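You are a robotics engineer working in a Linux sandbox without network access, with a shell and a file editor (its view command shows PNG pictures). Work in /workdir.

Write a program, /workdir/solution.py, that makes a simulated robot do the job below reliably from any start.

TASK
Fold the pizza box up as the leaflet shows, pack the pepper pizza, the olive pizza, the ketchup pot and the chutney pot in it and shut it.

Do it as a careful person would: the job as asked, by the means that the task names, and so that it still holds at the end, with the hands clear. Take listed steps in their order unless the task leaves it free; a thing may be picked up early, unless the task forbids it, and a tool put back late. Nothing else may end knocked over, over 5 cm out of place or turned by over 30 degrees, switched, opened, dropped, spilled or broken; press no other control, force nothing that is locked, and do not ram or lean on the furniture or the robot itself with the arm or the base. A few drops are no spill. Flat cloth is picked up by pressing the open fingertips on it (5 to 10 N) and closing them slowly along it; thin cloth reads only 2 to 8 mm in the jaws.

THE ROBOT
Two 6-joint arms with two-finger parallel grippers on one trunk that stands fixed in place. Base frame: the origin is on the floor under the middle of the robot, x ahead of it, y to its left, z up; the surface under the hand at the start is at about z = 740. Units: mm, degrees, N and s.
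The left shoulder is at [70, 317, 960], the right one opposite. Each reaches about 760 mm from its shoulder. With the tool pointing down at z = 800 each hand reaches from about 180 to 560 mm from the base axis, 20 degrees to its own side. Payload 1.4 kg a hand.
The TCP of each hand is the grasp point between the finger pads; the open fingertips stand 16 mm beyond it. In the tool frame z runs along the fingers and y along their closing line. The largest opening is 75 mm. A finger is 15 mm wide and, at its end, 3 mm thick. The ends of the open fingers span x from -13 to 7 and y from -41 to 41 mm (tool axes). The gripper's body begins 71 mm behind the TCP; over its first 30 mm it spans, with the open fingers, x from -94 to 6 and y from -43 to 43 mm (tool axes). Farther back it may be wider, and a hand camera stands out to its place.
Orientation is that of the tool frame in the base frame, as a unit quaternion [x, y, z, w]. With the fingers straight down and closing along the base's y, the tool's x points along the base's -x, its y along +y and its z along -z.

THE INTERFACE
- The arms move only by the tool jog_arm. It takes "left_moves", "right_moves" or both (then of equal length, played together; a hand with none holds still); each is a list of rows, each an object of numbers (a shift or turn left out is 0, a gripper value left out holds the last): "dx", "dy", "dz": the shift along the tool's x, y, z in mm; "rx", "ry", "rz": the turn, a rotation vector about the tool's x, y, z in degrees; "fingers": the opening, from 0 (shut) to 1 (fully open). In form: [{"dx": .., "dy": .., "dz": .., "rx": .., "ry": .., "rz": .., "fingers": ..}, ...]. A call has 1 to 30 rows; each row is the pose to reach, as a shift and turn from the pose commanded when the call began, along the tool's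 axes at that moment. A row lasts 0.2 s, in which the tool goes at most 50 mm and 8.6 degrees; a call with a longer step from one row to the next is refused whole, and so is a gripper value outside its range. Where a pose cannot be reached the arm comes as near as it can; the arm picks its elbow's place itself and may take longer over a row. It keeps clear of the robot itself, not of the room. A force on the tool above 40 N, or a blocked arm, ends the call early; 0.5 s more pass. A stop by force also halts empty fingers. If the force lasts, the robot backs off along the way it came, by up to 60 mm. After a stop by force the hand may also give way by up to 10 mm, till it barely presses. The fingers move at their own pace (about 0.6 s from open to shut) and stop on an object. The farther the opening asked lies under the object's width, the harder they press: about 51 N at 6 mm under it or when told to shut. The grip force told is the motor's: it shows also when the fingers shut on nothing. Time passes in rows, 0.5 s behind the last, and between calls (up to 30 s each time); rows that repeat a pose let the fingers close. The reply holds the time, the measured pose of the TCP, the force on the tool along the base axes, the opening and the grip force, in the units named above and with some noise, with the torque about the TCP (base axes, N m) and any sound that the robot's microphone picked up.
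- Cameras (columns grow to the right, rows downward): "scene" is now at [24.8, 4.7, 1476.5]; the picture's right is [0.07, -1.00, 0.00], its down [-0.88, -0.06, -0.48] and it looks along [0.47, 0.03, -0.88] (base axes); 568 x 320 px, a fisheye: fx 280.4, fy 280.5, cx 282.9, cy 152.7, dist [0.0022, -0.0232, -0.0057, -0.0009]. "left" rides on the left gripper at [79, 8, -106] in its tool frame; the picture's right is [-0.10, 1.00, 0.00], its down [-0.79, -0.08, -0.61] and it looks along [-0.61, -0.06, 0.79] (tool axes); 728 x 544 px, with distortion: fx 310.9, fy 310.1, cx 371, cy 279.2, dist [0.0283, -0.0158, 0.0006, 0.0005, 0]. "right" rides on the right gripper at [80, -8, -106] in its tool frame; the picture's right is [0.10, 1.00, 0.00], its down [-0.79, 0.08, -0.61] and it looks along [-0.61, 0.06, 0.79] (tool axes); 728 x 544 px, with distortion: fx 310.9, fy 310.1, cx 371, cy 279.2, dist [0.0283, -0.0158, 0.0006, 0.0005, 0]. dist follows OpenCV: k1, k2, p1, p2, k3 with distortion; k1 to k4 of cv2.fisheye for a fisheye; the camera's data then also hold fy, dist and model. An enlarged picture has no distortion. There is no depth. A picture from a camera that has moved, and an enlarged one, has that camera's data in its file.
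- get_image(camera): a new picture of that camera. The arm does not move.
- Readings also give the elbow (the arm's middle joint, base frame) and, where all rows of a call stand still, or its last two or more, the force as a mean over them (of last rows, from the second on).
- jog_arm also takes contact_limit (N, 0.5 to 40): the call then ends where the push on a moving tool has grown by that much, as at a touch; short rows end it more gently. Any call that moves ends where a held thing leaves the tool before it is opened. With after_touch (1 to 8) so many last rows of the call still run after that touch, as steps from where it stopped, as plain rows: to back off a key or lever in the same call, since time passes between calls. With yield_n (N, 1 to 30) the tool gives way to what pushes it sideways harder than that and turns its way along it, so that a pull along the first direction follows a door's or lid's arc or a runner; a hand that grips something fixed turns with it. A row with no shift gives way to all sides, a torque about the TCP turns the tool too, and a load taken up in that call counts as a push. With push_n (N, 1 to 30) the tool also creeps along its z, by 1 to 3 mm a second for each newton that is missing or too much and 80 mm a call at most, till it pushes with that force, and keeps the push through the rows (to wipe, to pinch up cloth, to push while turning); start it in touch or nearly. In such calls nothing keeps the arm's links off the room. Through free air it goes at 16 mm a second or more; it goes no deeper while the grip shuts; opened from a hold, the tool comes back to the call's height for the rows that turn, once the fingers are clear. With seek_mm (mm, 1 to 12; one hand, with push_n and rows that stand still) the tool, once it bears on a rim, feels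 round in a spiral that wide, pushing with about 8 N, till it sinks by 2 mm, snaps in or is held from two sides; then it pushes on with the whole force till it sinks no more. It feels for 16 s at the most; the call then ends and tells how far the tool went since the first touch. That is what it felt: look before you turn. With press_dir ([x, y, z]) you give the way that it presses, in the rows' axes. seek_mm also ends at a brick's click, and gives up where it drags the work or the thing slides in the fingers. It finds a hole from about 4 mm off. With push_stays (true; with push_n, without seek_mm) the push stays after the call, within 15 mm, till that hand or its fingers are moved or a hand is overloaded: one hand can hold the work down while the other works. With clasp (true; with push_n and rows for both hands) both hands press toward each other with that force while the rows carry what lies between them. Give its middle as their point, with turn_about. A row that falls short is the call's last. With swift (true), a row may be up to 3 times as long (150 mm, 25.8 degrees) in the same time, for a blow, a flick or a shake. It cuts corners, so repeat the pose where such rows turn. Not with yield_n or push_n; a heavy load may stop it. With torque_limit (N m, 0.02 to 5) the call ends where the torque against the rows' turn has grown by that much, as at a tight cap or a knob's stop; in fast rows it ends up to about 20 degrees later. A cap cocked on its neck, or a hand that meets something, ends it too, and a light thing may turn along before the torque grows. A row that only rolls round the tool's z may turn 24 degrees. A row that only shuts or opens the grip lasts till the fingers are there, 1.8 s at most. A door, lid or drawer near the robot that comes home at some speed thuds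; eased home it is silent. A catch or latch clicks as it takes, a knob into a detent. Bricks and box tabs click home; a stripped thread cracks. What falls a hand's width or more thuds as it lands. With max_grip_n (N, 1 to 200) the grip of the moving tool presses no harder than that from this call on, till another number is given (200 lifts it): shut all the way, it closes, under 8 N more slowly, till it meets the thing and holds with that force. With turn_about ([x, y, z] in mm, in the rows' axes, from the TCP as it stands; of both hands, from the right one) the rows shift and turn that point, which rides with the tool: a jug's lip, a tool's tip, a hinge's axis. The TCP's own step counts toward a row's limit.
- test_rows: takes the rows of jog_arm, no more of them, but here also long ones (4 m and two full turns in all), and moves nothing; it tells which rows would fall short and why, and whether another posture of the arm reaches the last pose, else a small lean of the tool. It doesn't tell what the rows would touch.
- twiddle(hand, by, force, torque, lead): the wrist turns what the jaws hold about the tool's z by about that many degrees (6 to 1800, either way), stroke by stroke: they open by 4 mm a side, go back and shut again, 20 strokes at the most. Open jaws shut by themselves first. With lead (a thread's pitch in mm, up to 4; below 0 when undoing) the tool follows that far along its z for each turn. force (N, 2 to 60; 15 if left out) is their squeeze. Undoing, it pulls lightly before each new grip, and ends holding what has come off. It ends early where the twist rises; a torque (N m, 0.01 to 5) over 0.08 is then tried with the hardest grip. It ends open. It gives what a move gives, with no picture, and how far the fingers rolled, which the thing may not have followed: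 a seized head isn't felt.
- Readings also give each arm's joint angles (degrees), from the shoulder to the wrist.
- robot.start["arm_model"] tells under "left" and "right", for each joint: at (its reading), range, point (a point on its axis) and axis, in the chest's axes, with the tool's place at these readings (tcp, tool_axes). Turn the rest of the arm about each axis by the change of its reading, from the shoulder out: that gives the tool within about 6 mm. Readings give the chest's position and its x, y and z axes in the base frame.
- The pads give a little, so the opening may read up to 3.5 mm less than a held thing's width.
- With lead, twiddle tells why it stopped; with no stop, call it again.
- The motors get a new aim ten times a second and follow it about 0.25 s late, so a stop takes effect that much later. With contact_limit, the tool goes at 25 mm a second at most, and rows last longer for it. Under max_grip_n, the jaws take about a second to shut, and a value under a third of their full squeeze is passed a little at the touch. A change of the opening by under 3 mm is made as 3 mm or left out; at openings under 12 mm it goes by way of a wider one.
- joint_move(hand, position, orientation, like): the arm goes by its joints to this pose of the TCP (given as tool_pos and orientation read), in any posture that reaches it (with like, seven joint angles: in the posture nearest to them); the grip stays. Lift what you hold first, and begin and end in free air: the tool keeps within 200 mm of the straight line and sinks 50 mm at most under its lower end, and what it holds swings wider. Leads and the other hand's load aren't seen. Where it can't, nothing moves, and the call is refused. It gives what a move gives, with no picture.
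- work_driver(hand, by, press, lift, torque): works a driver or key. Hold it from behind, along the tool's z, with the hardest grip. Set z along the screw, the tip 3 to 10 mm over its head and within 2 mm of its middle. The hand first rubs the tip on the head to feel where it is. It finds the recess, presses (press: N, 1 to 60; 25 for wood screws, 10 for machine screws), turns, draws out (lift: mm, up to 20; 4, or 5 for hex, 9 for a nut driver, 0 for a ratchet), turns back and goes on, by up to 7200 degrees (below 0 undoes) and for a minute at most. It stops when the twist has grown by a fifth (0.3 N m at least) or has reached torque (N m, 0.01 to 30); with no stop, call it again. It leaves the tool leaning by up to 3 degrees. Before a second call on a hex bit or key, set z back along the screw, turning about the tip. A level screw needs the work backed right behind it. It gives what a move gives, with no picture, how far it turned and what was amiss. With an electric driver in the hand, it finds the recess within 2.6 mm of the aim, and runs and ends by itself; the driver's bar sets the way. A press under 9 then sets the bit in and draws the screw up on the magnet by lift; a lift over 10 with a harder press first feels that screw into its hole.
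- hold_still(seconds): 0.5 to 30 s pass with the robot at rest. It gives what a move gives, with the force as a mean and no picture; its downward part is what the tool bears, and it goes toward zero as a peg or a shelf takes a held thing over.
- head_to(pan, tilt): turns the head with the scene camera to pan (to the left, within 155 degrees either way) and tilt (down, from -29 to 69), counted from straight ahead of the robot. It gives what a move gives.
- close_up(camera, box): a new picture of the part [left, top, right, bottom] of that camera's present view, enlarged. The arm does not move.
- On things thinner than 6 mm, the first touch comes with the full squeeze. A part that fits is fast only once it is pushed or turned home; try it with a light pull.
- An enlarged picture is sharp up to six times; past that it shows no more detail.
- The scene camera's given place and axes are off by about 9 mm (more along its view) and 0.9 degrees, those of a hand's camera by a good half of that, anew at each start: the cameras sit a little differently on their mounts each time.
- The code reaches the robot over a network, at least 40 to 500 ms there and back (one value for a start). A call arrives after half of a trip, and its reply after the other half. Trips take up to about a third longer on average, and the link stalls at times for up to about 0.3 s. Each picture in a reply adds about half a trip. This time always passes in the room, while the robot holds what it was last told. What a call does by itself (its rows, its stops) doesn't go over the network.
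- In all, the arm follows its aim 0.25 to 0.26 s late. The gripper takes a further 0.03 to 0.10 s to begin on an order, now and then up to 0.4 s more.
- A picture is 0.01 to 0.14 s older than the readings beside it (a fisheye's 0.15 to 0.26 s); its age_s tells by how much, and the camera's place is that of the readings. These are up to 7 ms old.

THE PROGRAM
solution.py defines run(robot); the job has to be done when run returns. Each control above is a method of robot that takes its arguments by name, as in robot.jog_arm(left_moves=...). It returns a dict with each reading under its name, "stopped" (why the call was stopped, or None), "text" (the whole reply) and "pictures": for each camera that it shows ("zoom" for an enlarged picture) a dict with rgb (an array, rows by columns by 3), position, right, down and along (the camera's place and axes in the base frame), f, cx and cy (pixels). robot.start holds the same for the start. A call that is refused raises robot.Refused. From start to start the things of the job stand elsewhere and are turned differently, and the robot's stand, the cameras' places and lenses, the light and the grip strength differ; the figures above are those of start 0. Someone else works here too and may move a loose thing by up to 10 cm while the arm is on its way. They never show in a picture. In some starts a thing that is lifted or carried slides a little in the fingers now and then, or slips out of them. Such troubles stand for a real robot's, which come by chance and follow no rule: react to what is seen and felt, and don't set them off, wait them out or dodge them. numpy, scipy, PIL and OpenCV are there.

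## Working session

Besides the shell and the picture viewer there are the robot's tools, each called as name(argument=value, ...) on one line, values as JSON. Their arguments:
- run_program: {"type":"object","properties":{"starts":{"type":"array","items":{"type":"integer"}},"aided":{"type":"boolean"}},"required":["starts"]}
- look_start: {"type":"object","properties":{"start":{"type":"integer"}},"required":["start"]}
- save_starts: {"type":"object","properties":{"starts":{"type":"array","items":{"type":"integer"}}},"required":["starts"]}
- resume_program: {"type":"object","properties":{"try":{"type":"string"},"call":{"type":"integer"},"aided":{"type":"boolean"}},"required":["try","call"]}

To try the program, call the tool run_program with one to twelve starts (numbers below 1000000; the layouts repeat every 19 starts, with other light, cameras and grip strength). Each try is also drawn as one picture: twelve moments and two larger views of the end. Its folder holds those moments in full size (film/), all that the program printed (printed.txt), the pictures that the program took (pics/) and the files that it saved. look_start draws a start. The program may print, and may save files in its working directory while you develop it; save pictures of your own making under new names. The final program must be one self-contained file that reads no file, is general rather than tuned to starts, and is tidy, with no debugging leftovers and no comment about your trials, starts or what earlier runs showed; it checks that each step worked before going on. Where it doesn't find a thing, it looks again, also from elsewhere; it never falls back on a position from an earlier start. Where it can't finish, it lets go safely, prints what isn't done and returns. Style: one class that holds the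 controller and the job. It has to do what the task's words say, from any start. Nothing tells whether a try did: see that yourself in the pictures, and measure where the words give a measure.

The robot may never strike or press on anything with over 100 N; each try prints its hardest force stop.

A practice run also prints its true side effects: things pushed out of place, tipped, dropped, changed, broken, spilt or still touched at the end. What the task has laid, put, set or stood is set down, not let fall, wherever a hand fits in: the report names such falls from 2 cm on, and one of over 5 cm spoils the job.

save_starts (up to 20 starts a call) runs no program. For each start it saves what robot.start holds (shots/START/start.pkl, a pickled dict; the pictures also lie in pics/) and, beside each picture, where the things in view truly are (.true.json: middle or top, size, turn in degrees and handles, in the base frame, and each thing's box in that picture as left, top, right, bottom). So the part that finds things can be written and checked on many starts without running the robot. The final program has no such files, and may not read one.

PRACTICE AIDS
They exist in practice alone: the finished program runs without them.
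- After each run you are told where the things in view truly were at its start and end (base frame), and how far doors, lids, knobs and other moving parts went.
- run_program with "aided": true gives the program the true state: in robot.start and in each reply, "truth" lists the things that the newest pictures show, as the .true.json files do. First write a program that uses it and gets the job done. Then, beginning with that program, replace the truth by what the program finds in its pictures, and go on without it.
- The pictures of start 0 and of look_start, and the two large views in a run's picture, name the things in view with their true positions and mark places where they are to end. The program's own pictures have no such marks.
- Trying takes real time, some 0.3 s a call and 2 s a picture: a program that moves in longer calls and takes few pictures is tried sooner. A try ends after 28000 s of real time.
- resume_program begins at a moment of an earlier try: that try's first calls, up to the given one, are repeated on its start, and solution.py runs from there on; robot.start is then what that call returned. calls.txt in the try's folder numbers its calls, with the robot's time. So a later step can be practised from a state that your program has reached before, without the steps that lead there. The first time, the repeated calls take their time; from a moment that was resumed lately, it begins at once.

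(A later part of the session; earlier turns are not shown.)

```bash
cd /workdir; cat src/d_plan.py src/e_fold.py src/f_straddle.py
```

```text
    # ---------------------------------------------------------------- choosing hands and postures

    @staticmethod
    def tool_axes(push, back=0.0, lean=0.0, flip=1):
        """Fingers down and closing along the way of the push; leaning back from that way, and sideways."""
        upright = np.stack([np.cross(flip * push, -Z), flip * push, -Z], 1)
        return turn(back * np.cross(push, Z)) @ upright @ about(1, lean)

    @staticmethod
    def option(axes, places, opening, finger=0, cost=0.0, **more):
        """One way to do a step: the places that a fingertip passes in the box frame, with the tool's axes."""
        places = np.array(places, float)
        axes = np.broadcast_to(axes, (len(places), 3, 3))
        return dict(axes=axes, tcp=places - axes @ vec(0, finger * opening / 2, TIP), opening=opening,
                    finger=finger, cost=cost, **more)

    def clear_of_card(self, options, angles, skip, wanted=8.0):
        """The options in which the hand keeps off the panels that it isn't meant to touch."""
        balls = self.hand_balls(options[0]['opening'])
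        middles = np.array([o['tcp'][:, None] + balls[:, :3] @ o['axes'].transpose(0, 2, 1) for o in options])
        distance = (self.card_distance(middles, angles, skip) - balls[:, 3]).min((1, 2))
        return [dict(o, cost=o['cost'] + max(wanted - d, 0) / wanted) for o, d in zip(options, distance) if d > 0]

    @staticmethod
    def tightness(room, least, ample):
        """The cost of having little room."""
        return np.where(room > least, 5 * np.maximum((ample - room) / (ample - least), 0) ** 3, np.inf)

    def rate(self, hand, options, boxes, avoid=None):
        """The cost of each option for a hand, with the box at each of these places; and the joint angles."""
        origin, frame = self.box_frame(boxes)
        frame = frame[:, None, None]
        tcp = origin[:, None, None] + apply(frame, [o['tcp'] for o in options])
        q = self.solve(hand, tcp, frame @ np.array([o['axes'] for o in options]))
        margin = self.joint_margin(hand, q).min(-1)
        usable = (margin > 1) & (abs(np.diff(q[..., 5])).max(-1, initial=0) < 150)
        middles, radii = self.arm_balls(hand, q[usable], options[0]['opening'])
        room = np.full(margin.shape, -1.0)
        avoid = self.loose_things() if avoid is None else avoid
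        near = self.things_distance(middles, [name for name in self.things if name not in avoid]) + 8
        guarded = box_distance(self.arm_balls(hand, q[usable] - self.offsets[hand], options[0]['opening'])[0], *PLATFORM) - 14
        room[usable] = (np.minimum(self.room_distance(middles), np.minimum(near, guarded)) - radii).min((-1, -2))
        cost = [o['cost'] for o in options] + self.tightness(margin, 1, 15) + self.tightness(room, 4, 26)
        if 'foot' in options[0]:
            feet = origin[:, None] + apply(frame[:, 0], [o['foot'] for o in options])
            cost = cost + self.tightness(self.table_room(feet), 6, 25)
        return cost, q

    def choose(self, works, holds, boxes, fares, hands=HANDS):
        """The cheapest place for the box, with an option for the working hand and one for the other."""
        best = (np.inf, self.box, None, None)
        for hand in hands:
            work_cost, work_q = self.rate(hand, works, boxes)
            order = np.argsort(work_cost.min(1) + fares)[:np.isfinite(work_cost.min(1)).sum()]
            if len(order) == 0:
                continue
            order = order[np.unique(np.int32(np.linspace(0, 1, 90) ** 2 * (len(order) - 1)))]
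            if holds is None:
                n, i = order[0], work_cost[order[0]].argmin()
                best = min(best, (fares[n] + work_cost[n, i], boxes[n], dict(works[i], hand=hand), None), key=lambda plan: plan[0])
                continue
            hold_cost, hold_q = self.rate(OTHER[hand], holds, boxes[order])
            bound = work_cost[order].min(1) + hold_cost.min(1) + fares[order]
            for m in np.argsort(bound):
                if bound[m] >= best[0]:
                    break
                n = order[m]
                i, j = (np.argsort(cost)[:min(most, np.isfinite(cost).sum())] for cost, most in ((work_cost[n], 24), (hold_cost[m], 70)))
                gap = self.gap(self.arm_balls(hand, work_q[n, i][:, None, works[0].get('alone', 0):], works[0]['opening']),
                               self.arm_balls(OTHER[hand], hold_q[m, j][None, :, -1:], holds[0]['opening'])).min(-1)
                total = fares[n] + work_cost[n, i][:, None] + hold_cost[m, j] + self.tightness(gap, 18, 60)
                a, b = np.unravel_index(total.argmin(), total.shape)
                if total[a, b] < best[0]:
                    best = (total[a, b], boxes[n], dict(works[i[a]], hand=hand), dict(holds[j[b]], hand=OTHER[hand]))
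        return best

    def hold_options(self, spots, angles):
        """Ways to press the base on the table with the shut fingers."""
        options = []
        tilts = [(0, 0)] + list(itertools.product((20, 36), range(0, 360, 45)))
        for spot, (tilt, toward), roll in itertools.product(spots, tilts, range(0, 360, 60)):
            axes = turn(tilt * vec(*cos_sin(toward), 0)) @ about(2, roll) @ np.diag([-1.0, 1, -1])
            options.append(self.option(axes, [vec(*spot[:2], CARD + 60), vec(*spot[:2], CARD)], 0, cost=spot[2] + (tilt / 50) ** 2, spot=vec(*spot[:2], CARD), foot=vec(*spot[:2], 0)))
        return self.clear_of_card(options, angles, ['base'] + [name for name in angles if self.lies_flat(name, angles)])

    def lies_flat(self, name, angles):
        return name == 'base' or (abs(angles[name]) < 8 and self.lies_flat(PANELS[name][0], angles))

    # ---------------------------------------------------------------- strokes

    def on_panel(self, name, point, **changes):
        """Where a point of the flat blank lies in the box frame, with some creases at other angles."""
        angles = dict(self.angles, **{key.replace('_', ' '): value for key, value in changes.items()})
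        axes, shift = self.panel_frames(angles)[name]
        return shift + axes @ vec(*point)

    def stroke(self, way, place, force=(0, 0, 0), opening=None, axes=None):
        """The waypoint for the working fingertip of an option at a place in the box frame, or in the option's own."""
        origin, frame = self.box_frame(way.get('frame'))
        return self.waypoint(way['hand'], origin + frame @ place, frame @ (way['axes'][0] if axes is None else axes),
                             way['opening'] if opening is None else opening, way['finger'], frame @ vec(*force))

    def felt(self, way):
        """Where the working fingertip is, in the box frame."""
        origin, frame = self.box_frame(way.get('frame'))
        return (self.fingertip(way['hand'], way['finger']) - origin) @ frame

    def press(self, hold, brace=0.0):
        """Presses the base on the table, bracing it against a push from its front."""
        hand, spot = hold['hand'], hold['spot']
        self.settle(hand, self.stroke(hold, spot + 10 * Z))
        self.move({hand: [self.stroke(hold, spot - 3 * Z)]}, 5)
        spot = self.felt(hold)
        force = vec(0, -brace, -24)
        self.move({hand: [self.stroke(hold, spot, share * force) for share in (0.33, 0.67, 1)]}, 8)
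        self.bear_down(hand, self.stroke(hold, spot, force), 0, 23)
        self.st('hold', hand)

    def let_up(self, hold):
        spot = self.felt(hold)
        self.move({hold['hand']: [self.stroke(hold, spot, -6 * Z), self.stroke(hold, spot + 8 * Z), self.stroke(hold, spot + 68 * Z)]}, 20)

    def ear_pose(self, ear, flip, lean, angle, side):
        """The place between the fingertips and the tool's axes that hold an ear at these angles of its own and of its side."""
        sign, end = SIDES[ear.split()[0]], 1 if 'back' in ear else -1
        axes, shift = self.panel_frames({**self.angles, ear: angle, PANELS[ear][0]: side})[ear]
        grasp = np.stack([flip * end * Y, np.cross(-sign * X, flip * end * Y), -sign * X], 1) @ about(1, -flip * lean)
        return shift + axes @ vec(sign * 131, end * (93.1 + 40 - lean / 8), CARD / 2), axes @ grasp

    def ear_options(self, ear):
        """Ways to take an ear from above and turn it in, all the way or a part of it."""
        options, start = [], self.angles[ear]
        grasps = [(1, 0), (1, 14), (1, 28), (-1, -24), (-1, -12), (-1, 0), (-1, 12), (-1, 24)]
        for (flip, lean), askew, (most, cost) in itertools.product(grasps, (0, 24), ((145, 0), (132, 0.6), (100, 2.8), (80, 3.2))):
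            if most > 100 or start < 30:
                above = self.ear_pose(ear, flip, lean, start, 86)[0] + 50 * Z
                places, axes = zip(*[self.ear_pose(ear, flip, lean, angle, 86) for angle in np.linspace(start + askew, most, 5)])
                options.append(self.option(np.array([axes[0], *axes]), [above, *places], 44, cost=cost + (lean / 40) ** 2 + askew / 80,
                                           flip=flip, lean=lean, most=most, askew=askew))
        return options

    def fold_ear(self, way, ear):
        hand, side, most = way['hand'], self.angles[PANELS[ear][0]], way['most']

        def hold(angle, side, opening, height=0.0, askew=0.0):
            place = self.ear_pose(ear, way['flip'], way['lean'], angle, side)[0]
            axes = self.ear_pose(ear, way['flip'], way['lean'], angle + askew, side)[1]
            return self.stroke(way, place + height * Z, opening=opening, axes=axes)

        start, upright = self.angles[ear], max(side, 84)
        self.settle(hand, hold(start, side, 44, 30, way['askew']))
        self.move({hand: [hold(start, side, 44, 0, way['askew']), hold(start, side, 16, 0, way['askew']),
                          hold(start + way['askew'], upright, 0)]}, 10, rest=4, max_grip_n=25)
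        self.st('grip', hand)
        start += way['askew']
        self.doubts[ear] = 30
        for part in np.array_split(np.linspace(start, most, 24), 3):
            self.move({hand: [hold(angle, upright, 0) for angle in part]}, 12)
            self.st(f'ear {part[-1]:.0f}', hand)
        self.snap()
        self.call('hold_still', seconds=20 if most == 132 else 8)
        rest = 0.62 * most
        self.expect(20, **{ear: 0.6 * most - 2})
        self.doubts[PANELS[ear][0]] = 0 if self.locked else 6
        self.move({hand: [hold(angle, upright, 0) for angle in np.linspace(most, rest, 10)] + [hold(rest, upright, 30)] * 3 + [hold(rest, upright, 30, 55)]}, 15)
        self.st('rest', hand)

    def front_options(self):
        """Ways to raise the front wall with one finger and to fold its inner wall over with the other."""
        path = [(-210, 60, 32), (-199, 0, 32), (-115, 70, 32), (-180, 30, 40), (-112, 50, 40), (-112, 32, 23), (-122, 12, 0), (-122, 75, 0)]
        return [self.option([self.tool_axes(Y, back, lean, flip) for _, _, back in path], [(x, y, z) for y, z, _ in path], OPEN, -flip,
                            (lean / 35) ** 2 + abs(x) / 100, x=x, lean=lean, flip=flip)
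                for x, lean, flip in itertools.product((-20, 0, 20), (-26, -13, 0, 13, 26), (1, -1))]

    def lift_front(self, way):
        """Works a fingertip under the free edge of the flat inner wall, and swings the front wall up with it."""
        hand, low = way['hand'], 5 * abs(cos_sin(way['lean'])[1])

        def hook(angle, radius, push=0.0, lift=0.0, height=0.0):
            c, s = cos_sin(angle)
            place = vec(way['x'], -96.6 - radius * c, radius * s + low + height)
            return self.stroke(way, place, (0, push * c + lift * s, lift * c - push * s), axes=self.tool_axes(Y, 32, way['lean'], way['flip']))

        def depth():
            return np.linalg.norm(self.felt(way)[1:] - [-96.6, low])

        for highest in (17, 20, 24, 28):
            self.settle(hand, hook(0, 114, height=8))
            self.move({hand: [hook(0, 111, height=-3)]}, 4)
            ground = self.felt(way)[2] - low - 1.5
            self.move({hand: [hook(0, 102.7, push, height=ground) for push in (0, 5, 10, 14, 14)]}, 6)
            self.st('edge', hand, way['finger'])
            edge = depth()
            self.move({hand: [hook(angle, 102, 14, 3) for angle in np.linspace(4, highest, 4)]}, 12)
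            self.st(f'up {edge - depth():.0f}', hand, way['finger'])
            if depth() < edge - 8:
                break
            self.move({hand: [hook(10, 102, 8), hook(3, 102, 2), hook(4, 116)]}, 12)
        else:
            raise Trouble('the fingertip does not get under the inner wall')
        for stages in (((highest, 96, 10, 3), (45, 80, 4, 3)), ((45, 80, 4, 3), (76, 72, 1, 3))):
            self.move({hand: [hook(*stage) for stage in np.linspace(*stages, 7)]}, 8)
            self.st(f'lift {stages[1][0]}', hand, way['finger'])
        self.move({hand: [hook(angle, radius) for angle, radius in ((60, 76), (45, 80), (28, 88), (26, 130), (50, 150))]}, 14)
        self.st('rest', hand, way['finger'])

    def lock_front(self, way):
        """Pushes the front wall upright and folds the inner wall over the ears. Tells whether the tabs clicked home."""
        hand, x = way['hand'], way['x']
        bent = self.angles['wall top'] + self.angles['inner wall']

        def spot(y, z, back, opening=OPEN, push=0.0, load=(0, 0, 0), asked=None):
            """The rear fingertip at a place and pushing, the front one bearing a load."""
            row = self.stroke(way, vec(x, y, z), push * Y, opening, self.tool_axes(Y, back, way['lean'], way['flip']))
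            row[:6] += self.spring(hand, row[:6], vec(0, -way['finger'] * opening / 2, TIP), self.box_frame()[1] @ vec(*load))
            return np.r_[row[:6], opening if asked is None else asked]

        def behind(angle):
            _, y, z = self.on_panel('front wall', (0, -152, -1), front_wall=angle)
            height = min(z - 4, 16)
            return spot(y + height * 0.25, min(z - height + max(angle - 70, 0) / 2, 45), 14, push=2 + angle / 30)

        def under(angle, height=0.0):
            _, y, z = self.on_panel('inner wall', (0, -168, -2), front_wall=angle)
            return spot(y - 11, z - 9 + height, 40, 14)

        def over(slope, back, radius, gap, force):
            c, s = cos_sin(slope)
            top = 6.7 * vec(*cos_sin(max(slope, 0)))
            ahead, z = 1.5 + top[0] + radius * c - 1.5 * s, 52 + top[1] + radius * s + 1.5 * c
            gap = gap if bent < 56 else 0
            opening = (ahead + gap) / cos_sin(back)[0]
            return spot(-98.1 - gap, z - opening * cos_sin(back)[1], back, opening, 4 * (gap == 0), (0, force * max(s, 0), -force * c))

        wall = self.angles['front wall']
        if bent < 56:
            _, y, z = self.on_panel('inner wall', (0, -199.3, 0))
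            self.move({hand: [spot(min(y, -150) - 45, height, 40, 14) for height in (z + 30, z - 25)]}, 20)
            self.settle(hand, under(max(wall - 16, 12)))
            self.move({hand: [under(angle) for angle in np.linspace(wall - 10, 90, 12)]}, 8)
            self.st('wall', hand, -way['finger'])
        else:
            _, y, z = self.on_panel('front wall', (0, -152, -1))
            self.move({hand: [spot(y - 12, 100, 14)]}, 20)
            self.settle(hand, spot(y - 12, z + 15, 14))
            self.move({hand: [spot(y - 12, max(z - 16, 1), 14)]}, 10)
            self.move({hand: [behind(angle) for angle in np.linspace(wall, 90, 12)]}, 8)
            self.move({hand: [spot(-98.1, 44, back, push=5) for back in (20, 27, 34, 40)]}, 8)
            self.st('tilted', hand, way['finger'])
        stages = [(90, 40, 14, 11, 6), (75, 40, 14, 10, 11), (60, 40, 15, 9, 13), (45, 40, 17, 9, 12), (30, 39, 20, 9, 9), (15, 33, 24, 8, 7),
                  (0, 24, 29, 5, 7), (-20, 15, 32, 0, 8), (-35, 11, 34, 0, 6), (-50, 7, 36, 0, 4), (-60, 3, 39, 0, 3)]
        if bent >= 56:
            stages = [(36, 40, 30, 0, 0), (18, 33, 31, 0, 3), *stages[6:]]
        stages = [stage for stage in stages if stage[0] <= max(95 - bent, 36)]
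        for stage in stages:
            self.move({hand: [over(*stage)]}, 6, rest=1, max_grip_n=200)
            self.st(f'over {stage[0]}', hand, -way['finger'])
        self.heard = ''
        for height in (14, 11, 8):
            self.move({hand: [spot(-98.1, height, 0, 28, 3)]}, 6, max_grip_n=200)
            self.move({hand: [spot(-98.1, height, 0, 12, 3, asked=0)]}, 4, rest=6)
            self.st('pinch', hand, way['finger'])
            if self.reading[hand + '_grip_width'] < 12:
                self.move({hand: [spot(-98.1, height, 0, 10, asked=0)]}, rest=10, max_grip_n=4)
                self.st('eased', hand, way['finger'])
            if 'click' in self.heard:
                break
        self.move({hand: [spot(-98.1 - gap, 14, 0, 10 + 2 * gap) for gap in (5, 10, 20, 32)] + [spot(-130, 80, 0, 74)]}, 15, max_grip_n=200)
        self.st('rest', hand, way['finger'])
        return 'click' in self.heard

    # ---------------------------------------------------------------- folding a panel with one hand

    def straddle_options(self, name):
        """Ways to fold a panel with one hand: one finger pins its parent down, the other takes its edge."""
        hinge, push, width, shifts = self.crease_of(name)
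        options = []
        for shift, lean, flip in itertools.product(shifts, (-26, -13, 0, 13), (1, -1)):
            middle = hinge + shift * np.cross(push, Z)
            near, far = middle + (OPEN - 6 - width) * push, middle + (width + 6) * push
            axes = [self.tool_axes(push, -tilt, lean, flip) for tilt in (0, 0, 20, TILT + 9 * (name != 'flap'), TILT)]
            options.append(self.option(axes, [near + 65 * Z, near, near, near, far], OPEN, flip, (lean / 25) ** 2,
                                       foot=middle + 15 * push, hinge=middle, push=push, width=width, lean=lean, flip=flip))
        family = [other for other in self.angles if name in (other, PANELS[other][0])]
        return self.clear_of_card(options, self.angles, family + [other for other in PANELS if self.lies_flat(other, self.angles)]) or options

    @staticmethod
    def crease_of(name):
        """A flat panel's crease, the way from its edge to the crease, its width and places along it."""
        if name == 'flap':
            return vec(0, 329.5, CARD / 2), -Y, 41.9, (-45, 0, 45)
        sign = SIDES[name.split()[0]]
        if name.endswith('wing'):
            return vec(sign * 97.1, 252, CARD / 2), -sign * X, 42.2, (-32, 0, 32)
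        return vec(sign * 101.6, 0, CARD / 2), -sign * X, 49.9, (-60, -30, 0, 30, 60)

    def span(self, width, foothold, depth, angle):
        """The tool's tilt and opening at which the outer finger holds a panel at this angle, its edge so deep in the jaws."""
        c, s = cos_sin(angle)
        ahead, up = foothold + width * c + CARD / 2 * s, width * s - CARD / 2 * c - CARD / 2
        tilt = min(np.degrees(np.arctan2(up, ahead) - np.arcsin(min(depth / np.hypot(ahead, up), 1))), TILT)
        if angle - tilt < 90 and angle < 90 + TILT:
            return tilt, np.dot((ahead, up), cos_sin(tilt))
        radius = min((foothold * cos_sin(TILT)[1] + CARD) / max(cos_sin(angle - TILT)[1], 0.1), width - 12)
        ahead, up = foothold + radius * c + CARD / 2 * s, radius * s - CARD / 2 * c - CARD / 2
        return np.degrees(np.arctan2(up, ahead)), np.hypot(ahead, up)

    def straddle(self, way, angle, goal):
        """One stroke that bends a panel on from this angle. Gives the angle at which it should come to rest."""
        hand, flip, push, width = way['hand'], way['flip'], way['push'], way['width']
        frame = self.box_frame(way['frame'])[1]
        c, s = cos_sin(angle)
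        for foothold in np.arange(width + 7, 0, -0.5):
            depth = min(width * s, max(width - foothold * cos_sin(TILT)[1], 12))
            if self.span(width, foothold, depth, angle)[1] < OPEN - 6:
                break
        foot = way['hinge'] + foothold * push + (CARD / 2 + 6 * abs(cos_sin(way['lean'])[1])) * Z

        def pose(place, tilt, opening, press, lift, asked):
            axes = self.tool_axes(push, -tilt, way['lean'], flip)
            row = self.stroke(way, place, -press * Z, opening, axes)
            q = self.stroke(way, place, opening=opening, axes=axes)[:6]
            row[:6] += self.spring(hand, q, vec(0, -flip * opening / 2, TIP), frame @ axes @ (-lift * Z))
            return np.r_[row[:6], asked]

        tilt, opening = self.span(width, foothold, depth, angle)
        lift = -3 if angle < 6 else 0
        self.settle(hand, pose(foot + 8 * Z, tilt, OPEN, 0, 0, OPEN))
        self.move({hand: [pose(foot - 3 * Z, tilt, OPEN, 0, 0, OPEN)]}, 4)
        foot = self.felt(way)
        trim = self.trim[hand]
        self.move({hand: [pose(foot, tilt, OPEN, press, lift, OPEN) for press in (10, 24)]}, 6)
        self.bear_down(hand, pose(foot, tilt, OPEN, 24, lift, OPEN), flip, 22)
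        squeeze = np.interp(angle, [4, 20], [20, 12])
        self.move({hand: [pose(foot, tilt, opening, 26, lift, opening - 8)]}, 6, rest=3, max_grip_n=squeeze)
        self.st(f'squeeze{squeeze:.0f} a{angle:.0f} d{foothold:.0f} h{depth:.0f} t{tilt:.0f} w{opening:.0f}', hand, flip)
        slack = self.reading[hand + '_grip_width'] - opening
        reached, steep, held = angle, 0.0, True
        while reached < goal and held:
            rows = []
            for _ in range(4 if reached < 8 else 3):
                reached = min(reached + 4 + reached / 30, goal)
                tilt, opening = self.span(width, foothold, depth, reached)
                steep = np.clip((reached - tilt - 25) / 25, 0, 1)
                opening += slack * (1 - steep)
                rows.append(pose(foot, tilt, opening, 28, 3 * (1 - steep), opening - 8 + 6.5 * steep))
                if tilt >= TILT and reached - tilt < 42 or tilt > TILT + 7:
                    goal = reached
            held = self.move({hand: rows}, 6, holding=steep < 0.9, max_grip_n=(squeeze if reached < 25 else 12) + 5 * steep)
            self.st(f'to {reached:.0f} t{tilt:.0f} w{opening:.0f}', hand, flip)
            held &= self.reading[hand + '_grip_width'] < opening + 4.5 and (depth > 10 or self.reading[hand + '_gripper_force'] > 1.5)
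            lacking = np.clip(self.force(hand)[2], 20, 26) - self.force(hand)[2]
            self.trim[hand] = self.trim[hand] + self.spring(hand, rows[-1][:6], TIP * Z, -np.clip(lacking, -6, 6) * Z) * [1, 1, 1, 0, 0, 0]
        if held and reached > 125:
            self.call('hold_still', seconds=15); self.st('dwell', hand, flip)
        foot, opening, tilt = np.r_[self.felt(way)[:2], foot[2]], self.reading[hand + '_grip_width'], max(tilt, 25 * steep)
        if held or depth > 10:
            stages = (min(opening + 8, OPEN), 20), ((opening + OPEN) / 2, 15), (OPEN, 10)
            self.move({hand: [pose(foot, tilt, wider, press, 0, wider) for wider, press in stages]}, 8, max_grip_n=200)
            opening = OPEN
        self.trim[hand] = trim
        self.move({hand: [pose(foot + height * Z, tilt, wider, 0, 0, wider) for height, wider in ((8, opening), (25, OPEN))]}, 14, rest=2, max_grip_n=200)
        self.st('rest', hand, flip)
        return max(0.58 * (reached - 13) + 0.075 * reached * (held and reached > 125), angle)
```

```bash
cd /workdir; cat src/j_job.py src/x_dev.py dev/base1.py dev/a1.py dev/u1.py dev/e1.py mk.sh
```

```text
    # ---------------------------------------------------------------- keeping track

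    def set_box(self, pose):
        """Notes a new place of the box, and of what is in it."""
        packed = {name: self.relative(place, self.box) for name, place in self.things.items() if name not in self.loose_things()}
        self.box = pose[:3]
        self.things.update({name: self.absolute(place, self.box) for name, place in packed.items()})

    def expect(self, doubt, **angles):
        """Notes at what angles a stroke should have left some creases, and how unsure that is."""
        for key, angle in angles.items():
            self.angles[key.replace('_', ' ')], self.doubts[key.replace('_', ' ')] = angle, doubt

    def look(self):
        """Parks the arms and sees where the box stands and how far it is folded."""
        self.park(*HANDS)
        points = self.in_room(self.shape_points(self.angles))
        view = self.picture('scene', np.vstack([points + shift for shift in (vec(45, 45, 0), vec(-45, -45, 0), vec(45, -45, 50))]))
        pose, self.angles, _ = self.fit_box(view, self.doubts)
        self.set_box(pose)
        self.doubts = {name: min(doubt, 3) for name, doubt in self.doubts.items()}
        if self.angles['right wing'] > 80 and self.angles['back wall'] < 30:
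            self.look_at_things()

    def glance(self, way):
        """Sees the box from the hand that is about to work on it."""
        pose, angles, _ = self.fit_box(self.picture(way['hand']), self.doubts)
        self.angles.update({name: angles[name] for name, doubt in self.doubts.items() if doubt > 3})
        self.set_box(pose)
        way['frame'] = pose

    def look_at_things(self):
        """Finds the tray, the pizzas and the pots."""
        def around(pose, reach):
            return self.picture('scene', self.grid(pose, reach, reach, 20).reshape(-1, 3))

        tray = self.things['tray']
        view = around(tray, 220)
        pose, _ = self.find_tray(view, tray, 120)
        self.things['tray'] = np.r_[pose[:2], tray[2] + (pose[2] - tray[2] + 90) % 180 - 90]
        views = [(view, pose, 190), (around(self.box, 150), self.box, 130)]
        for name in PLACES:
            found = [self.find_thing(view, name, middle, reach) for view, middle, reach in views]
            self.things[name] = max(found, key=lambda fit: fit[1])[0]

    # ---------------------------------------------------------------- the job

    def arrange(self, works, holds=None, shapes=()):
        """Chooses hands and postures for a step. Slides the box first where that makes the step easier."""
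        for attempt in range(4):
            cost, _, way, hold = self.choose(works, holds, self.box[None], np.zeros(1))
            if any(self.box_room(self.box, shape) < 4 for shape in shapes):
                cost = np.inf
            if cost < 1.5 + attempt or attempt == 3:
                break
            least, place, _, _ = self.choose(works, holds, *self.placements(*shapes))
            self.note('place', cost, least, place)
            if least >= cost - 0.2 or abs(place - self.box).max() < 1:
                break
            self.slide(place)
            self.look()
        if way is None:
            raise Trouble('no hand can get at it')
        self.note('plan', cost, way, hold)
        return way, hold

    def approach(self, way):
        """Brings a hand over its work and looks from there."""
        place = way['tcp'][0] + way['axes'][0] @ vec(0, way['finger'] * way['opening'] / 2, TIP)
        self.travel(way['hand'], self.stroke(way, place), rest=2)
        self.glance(way)

    def let_go(self):
        """Opens the hands a little and lifts them off their work, setting them more upright on the way."""
        for hand in HANDS:
            if abs(self.aimed_joints(hand) - PARKED).max() > 8:
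                self.trim[hand], tip, axes = np.zeros(6), self.fingertip(hand), self.pose(hand)[1]
                righting = 30 * np.cross(axes[:, 2], -Z)
                opening = min(self.reading[hand + '_grip_width'] + 14, OPEN)
                for heights in ((0,), (0, 0, 0), (15, 40, 70)):
                    points = [self.waypoint(hand, tip + height * Z, turn(righting * height / 70) @ axes, opening) for height in heights]
                    self.play({hand: self.rows_through(hand, points, 20)}, max_grip_n=200)
                    self.anchor(hand)

    def bend(self, name):
        """Overbends a panel, stroke by stroke, till it stays up."""
        most, enough = BENDS[name.split()[-1]]
        way, _ = self.arrange(self.straddle_options(name))
        self.approach(way)
        start = self.box
        for _ in range(8):
            before = self.angles[name]
            if before >= enough or np.linalg.norm(self.box - start) > 35:
                break
            self.expect(25, **{name: self.straddle(way, before, most + 6 * (before > enough - 12))})
            if name.endswith('side'):
                self.doubts.update({ear: 10 for ear in self.angles if PANELS[ear][0] == name})
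            self.glance(way)
        self.move({way['hand']: [self.stroke(way, self.felt(way) + 45 * Z, axes=way['axes'][2])]}, 20)

    def turn_ear(self, ear):
        spots = [(x, y, 0) for x in (-55, 0, 55) for y in (-55, 0, 60)]
        way, hold = self.arrange(self.ear_options(ear), self.hold_options(spots, self.angles))
        self.approach(hold)
        self.press(hold)
        self.doubts[ear] = max(self.doubts[ear], 8)
        self.approach(way)
        self.fold_ear(way, ear)
        self.let_up(hold)

    def roll_front(self):
        spots = [(x, y, cost) for x in (-55, 0, 55) for y, cost in ((25, 0), (48, 0.1), (68, 0.9))]
        way, hold = self.arrange(self.front_options(), self.hold_options(spots, self.angles))
        self.approach(hold)
        self.press(hold, 6)
        self.approach(way)
        if self.angles['front wall'] < 15:
            self.lift_front(way)
            self.expect(15, front_wall=35)
            self.expect(8, wall_top=self.angles['wall top'] + 4, inner_wall=self.angles['inner wall'] + 3)
            self.glance(way)
            if self.angles['front wall'] < 15:
                raise Trouble('the front wall stays flat')
        self.expect(25, front_wall=self.angles['front wall'], wall_top=self.angles['wall top'], inner_wall=self.angles['inner wall'])
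        self.locked = self.lock_front(way)
        if self.locked:
            self.expect(0, front_wall=90, wall_top=84, inner_wall=96, left_front_ear=90, right_front_ear=90, left_side=90, right_side=90)
        else:
            self.expect(25, front_wall=50, wall_top=80, inner_wall=30)
        self.let_up(hold)

    def is_packed(self, name):
        x, y, angle = self.relative(self.things[name], self.box) - [*PLACES[name], 0]
        return abs(x) < 8 and abs(y) < 12 and (name.endswith('pot') or abs((angle + 90) % 180 - 90) < 12)

    def pack(self, name):
        """Puts a thing into the box, after bringing the box and the tray within one hand's reach."""
        for attempt in range(3):
            cost, way, goal = self.plan_carry(name)
            if cost < 1.5 + attempt or attempt == 2:
                break
            least, box, tray = self.plan_packing([other for other in PLACES if not self.is_packed(other)])
            self.note('packing', cost, least, box, tray)
            if not np.isfinite(least) or abs(np.r_[box - self.box, tray - self.things['tray']]).max() < 1:
                break
            if abs(box - self.box).max() > 1:
                self.slide(box)
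                self.look()
            if abs(tray - self.things['tray']).max() > 1:
                self.home = self.things['tray'] if self.home is None else self.home
                self.draw_tray(tray)
            self.look()
        if not np.isfinite(cost):
            raise Trouble('no hand can get at it')
        self.note('plan', cost, way)
        self.carry(name, way, goal)

    def tray_is_home(self):
        return self.home is None or (abs(self.things['tray'] - self.home) < [20, 20, 12]).all()

    def raise_back(self):
        shapes = [{**self.angles, 'lid': angle} for angle in (15, 30, 50, 75)]
        way, hold = self.arrange(self.shut_options(), self.wall_options(), shapes)
        self.approach(hold)
        self.hold_wall(hold)
        self.approach(way)
        self.raise_lid(way, hold)
        self.expect(20, back_wall=47, lid=36)

    def shut(self):
        way, post = self.arrange(self.tuck_options(), self.post_options(), [self.angles])
        self.doubts.update({'back wall': 6, 'lid': 6})
        self.approach(way)
        self.shut_lid(way, post)
        self.expect(10, back_wall=88)
        self.expect(30, lid=90, flap=85)

    def get_ready(self):
        for hand in HANDS:
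            q = self.aimed_joints(hand)
            self.move({hand: [np.r_[q[0], PARKED[1:5], q[5], OPEN], np.r_[PARKED, OPEN]]}, 45)
        self.call('head_to', pan=-8, tilt=62)
        self.call('hold_still', seconds=0.5)
        self.calibrate()
        self.look_at_things()

    def steps(self):
        """The steps of the job in their order: what to do, whether it is done, and how to do it."""
        angles = self.angles
        raised = angles['back wall'] > 30

        def bend(name, settled):
            return f'fold the {name}', settled or angles[name] > BENDS[name.split()[-1]][1] - 4 - 12 * (name == 'flap'), self.bend, name

        def ears(end, settled):
            return [(f'turn in the {ear}', settled or angles[ear] > 72, self.turn_ear, ear) for ear in (f'left {end} ear', f'right {end} ear')]

        sides = [bend(f'{side} side', self.locked or angles[f'{side} front ear'] > 30) for side in SIDES]
        return [*sorted(sides, key=lambda step: not step[1] and self.choose(self.straddle_options(step[3]), None, self.box[None], np.zeros(1))[0]),
                *ears('front', self.locked), ('lock the front wall', self.locked, self.roll_front),
                *ears('back', raised), *[bend(name, raised) for name in ('flap', 'left wing', 'right wing')],
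                *[(f'pack the {name}', raised or self.is_packed(name), self.pack, name) for name in PLACES],
                ('put the tray back', self.tray_is_home(), self.draw_tray, self.home),
                ('raise the back wall', raised, self.raise_back),
                ('shut the lid', angles['back wall'] + angles['lid'] > 172, self.shut)]

    def work(self):
        """Takes the first step that isn't done and looks at what came of it, till all are done."""
        tries = {}
        while True:
            left = [step for step in self.steps() if not step[1]]
            self.undone = [step[0] for step in left]
            if not left:
                return
            what, _, step, *arguments = left[0]
            tries[what] = tries.get(what, 0) + 1
            if tries[what] > 6:
                raise Trouble(f'could not {what}')
            try:
                step(*arguments)
            except Trouble as trouble:
                print(f'{what}: {trouble}')
                self.let_go()
            self.look()
            self.checkpoint(what)

import pickle, time, base64, zlib
np.set_printoptions(precision=1, suppress=True, linewidth=220)
SHORT={'lid flap':'flap','left lid wing':'left wing','right lid wing':'right wing'}
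KNOWN={'mean force','time_s','tool_pos','orientation','contact_force','wrist_torque','grip_width','gripper_force','joint angles','elbow','chest position','chest axes','head pan, tilt','stopped','text','pictures','truth','arm_model'}
class Dev(PizzaBoxJob):
    def __init__(s, robot):
        s.T={}; s.calls=0; s.out=open('log.txt','w'); s.rec=[]; s.truth(robot.start); super().__init__(robot)
    def truth(s,r):
        for t in r.get('truth',[]) or []: s.T[t['name']]=t
        s.seen=[t['name'] for t in r.get('truth',[]) or []]; s.when=getattr(s,'when',{}); s.when.update({SHORT.get(n[10:],n[10:]):s.calls for n in s.seen}); s.fresh=[n for n,c in s.when.items() if 0<=s.calls-c<3]
    def call(s,control,**kw):
        r=super().call(control,**kw); s.calls+=1; s.truth(r)
        if r.get('stopped'): s.log('STOPPED',r['stopped'])
        for k in r:
            if 'joints allow' not in k and k not in KNOWN and k.replace('left_','').replace('right_','') not in KNOWN and control not in('get_image','close_up'): s.log('KEY',control,k,str(r[k])[:150])
        return r
    def log(s,*a): print(f'[{s.calls} {s.reading["time_s"]:.0f}s]',*a,file=s.out,flush=True)
    def tang(s): return {SHORT.get(n[10:],n[10:]):t['now'] for n,t in s.T.items() if 'now' in t and n.startswith('pizza box')}
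    def tbox(s): b=s.T['pizza box']; return vec(*b['centre'][:2],b['yaw'])
    def state(s): return ' '.join(f"{''.join(w[0] for w in n.split()).upper()}={a:.0f}" for n,a in s.tang().items() if abs(a-s.__dict__.setdefault('shown',{}).get(n,0))>1.5 and not s.shown.__setitem__(n,a))+f" box{s.tbox()}"+(f" tilt{s.T['pizza box']['tilt']}" if s.T['pizza box']['tilt'] else '')
    def st(s,tag,h,finger=0):
        fr=s.box_frame()[1]; s.log(tag,h[0],'tip',s.in_box(s.fingertip(h,finger)),'F',s.force(h)@fr,'lag',(s.aimed_joints(h)-s.joints(h))[3:],'w',s.reading[h+'_grip_width'],'g',s.reading[h+'_gripper_force'],s.state())
    def snap(s,P=(0,0,20),n=62):
        u=np.clip(s.project(s.placed(s.overview),s.in_room([P]))[0][0],[n,n],[568-n,320-n]); s.call('close_up',camera='scene',box=[int(x) for x in(u[0]-n,u[1]-n,u[0]+n,u[1]+n)]); s.log('snap')
    def keep(s):
        s.rec.append((s.calls,s.tbox(),s.tang(),{h:s.joints(h) for h in HANDS},dict(s.opening))); pickle.dump(s.rec,open('rec.pkl','wb'))
    def save(s,tag):
        d={k:v for k,v in s.__dict__.items() if k not in('robot','out','rim','reading','rec','picture','checkpoint')}; d['reading']={k:v for k,v in s.reading.items() if k not in('pictures','text','truth','arm_model')}
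        pickle.dump(d,open(f'state_{tag}.pkl','wb')); s.log('SAVED',tag,'call',s.calls)
    def restore(s,blob):
        d=pickle.loads(zlib.decompress(base64.b64decode(blob))); s.__dict__.update(d); s.adrift={h:True for h in HANDS}
    def route(s,h,goal,opening):
        t=time.process_time()
        try: return super().route(h,goal,opening)
        finally:
            if time.process_time()-t>1.5: s.log('route cpu',h,round(time.process_time()-t,1),s.clearance(h,np.array([s.aimed_joints(h),goal]),opening),s.aimed_joints(h),goal)
    def trace(s,h,l,e): pass
    def final(s): s.shown={}; return s.state()
    def settle(s,h,goal,*a):
        super().settle(h,goal,*a); e=s.pose(h)[0]-s.chain(h,goal[:6])[0]
        if np.linalg.norm(e)>3: s.log('UNSETTLED',h,e@s.box_frame()[1],'q',s.joints(h),'lack',goal[:6]-s.joints(h),'trim',s.trim[h],'F',s.force(h))
    def show(s,*a): s.st(*a)
class E(Dev):
    """aided: truth stands in for the box fit; everything is recorded for offline tuning"""
    USE=0; zero=None
    def fake(s): return type(s.robot).__name__=='Fake'
    def note(s,tag,*a):
        def f(x):
            if isinstance(x,dict): return x['hand'][0]+str({k:(np.round(v,1).tolist() if k=='spot' else v) for k,v in x.items() if k in('flip','lean','x','most','askew','back','spot','side')})
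            return np.round(x,2) if x is not None else ''
        s.log(tag,s.undone[0],*map(f,a),'box',s.box,'cpu',round(time.process_time()))
    def checkpoint(s,what): s.log('LOOKED',what,s.final()); s.save(str(s.calls)+'_'+what.replace(' ','_'))
    def mapped(s,n):
        t=s.T[n]; p=s.absolute(s.relative(vec(*t['centre'][:2],t['yaw']),s.zero[0]),s.zero[1]); return p
    def calibrate(s):
        fits,tips=super().calibrate(); s.zero=(s.tbox(),s.box.copy())
        s.log('calibrated',s.box-s.tbox(),{c:(len(f),tips.get(c) is not None,round(abs(s.misfits(f,tips.get(c),s.offsets[c],s.mounts[c],s.box))[12:].max(),1)) for c,f in fits.items()})
    def view_of(s,camera,raw):
        v=super().view_of(camera,raw); v['call']=s.calls; return v
    def record(s,kind,view,**k):
        if s.fake(): return
        s.recs=getattr(s,'recs',0)+1
        st={a:getattr(s,a) for a in('box','angles','doubts','things','obstacles','table','palette','opening','offsets','mounts','locked')}
        png=cv2.imencode('.png',view['rgb'])[1]
        pickle.dump(dict(kind=kind,undone=s.undone[0],view={a:b for a,b in view.items() if a!='rgb'},png=png,state=st,q={h:s.joints(h) for h in HANDS},fresh=s.fresh,
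            tbox=s.mapped('pizza box'),tang=s.tang(),tthings={n:s.mapped(n) for n in list(PLACES)+['serving tray'] if n in s.T},**k),open(f'rec_{s.calls:04d}_{s.recs:03d}.pkl','wb'))
    def peek(s,h):
        if not s.fake(): s.record('peek',s.picture(h))
    def fit_box(s,view,doubts,doubt=8.):
        if s.fake(): return np.r_[s.box[:3],0],dict(s.angles),0
        s.record('box',view,doubt=doubt)
        p=s.mapped('pizza box'); p[2]=s.box[2]+(p[2]-s.box[2]+180)%360-180
        A={**s.angles,**{n:a for n,a in s.tang().items() if n in s.fresh}}
        if not s.USE: return np.r_[p,0],A,0
        q,B,sc=super().fit_box(view,doubts,doubt); bad={n:(round(A[n]),round(B[n])) for n in A if n in s.fresh and doubts[n]>3 and abs(A[n]-B[n])>9}
        miss=bad or (abs(q[:3]-p)>[10,10,4]).any(); s.log('MISS' if miss else 'fit',view['camera'],q-np.r_[p,0],{n:round(B[n]-A[n]) for n in A if doubts[n]>3},bad,round(sc))
        return (np.r_[p,0],A,sc) if miss and s.USE==1 else (q,B,sc)
    def sight(s,h,n):
        if s.fake(): return s.things[n]
        pic=s.picture; got=[]
        s.picture=lambda *a:got.append(pic(*a)) or got[-1]
        try: p=super().sight(h,n)
        finally: del s.picture
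        s.record('sight',got[0],name=n); k='serving tray' if n=='tray' else n
        e=p-s.things[n]; s.log('sight',n,e)
        return p if s.USE==2 or (abs(e)<[10,10,6]).all() else s.things[n]
    def look_at_things(s):
        if s.fake() and len(s.things)>1: return
        super().look_at_things()
        if s.fake(): return
        s.log('things',*[f"{n[:4]}{(p-s.mapped(k)+[0,0,90])%[1e9,1e9,180]-[0,0,90] if 0 else np.r_[(p-s.mapped(k))[:2],((p-s.mapped(k))[2]+90)%180-90]}" for n,p in s.things.items() for k in ['serving tray' if n=='tray' else n] if k in s.T and k in s.seen])
        if s.USE<2:
            for n in PLACES:
                if n in s.T and abs(s.mapped(n)-s.things[n])[:2].max()>12: s.log('MISS thing',n); s.things[n]=s.mapped(n)
def run(robot):
    s=E(robot)
    try:
        if BLOB: s.restore(BLOB)
        else: s.get_ready(); s.save('ready')
        s.work()
    except Trouble as e: print('NOT DONE',e)
    s.log('END',s.undone[:1],s.final())
def run(robot):
    s=E(robot); cp=s.checkpoint
    def stop(what):
        cp(what)
        if UNTIL(s,what): raise SystemExit
    try:
        if BLOB: s.restore(BLOB)
        else: s.get_ready(); s.save('ready')
        s.checkpoint=stop; s.work()
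    except Trouble as e: print('NOT DONE',e)
    except SystemExit: pass
    s.log('END',s.undone[:1],s.final())
def run(robot):
    s=E(robot); cp=s.checkpoint
    def stop(what):
        cp(what)
        if UNTIL(s,what): raise SystemExit
    try:
        if BLOB: s.restore(BLOB)
        else: s.get_ready(); s.save('ready')
        s.checkpoint=stop; s.work()
    except Trouble as e: print('NOT DONE',e)
    except SystemExit: pass
    s.log('END',s.undone[:1],s.final())
UNTIL=lambda s,w:'lock' in w
#!/bin/bash
# mk.sh experiment.py [state.pkl] : builds a development solution.py
cd /workdir; cat src/[a-w]*.py src/x_dev.py dev/base1.py > solution.py
if [ -n "$2" ]; then python -c "
import base64,zlib,sys; print('BLOB=%r'%base64.b64encode(zlib.compress(open('$2','rb').read())).decode())" >> solution.py; else echo "BLOB=None" >> solution.py; fi
cat $1 >> solution.py; python -m py_compile solution.py
```

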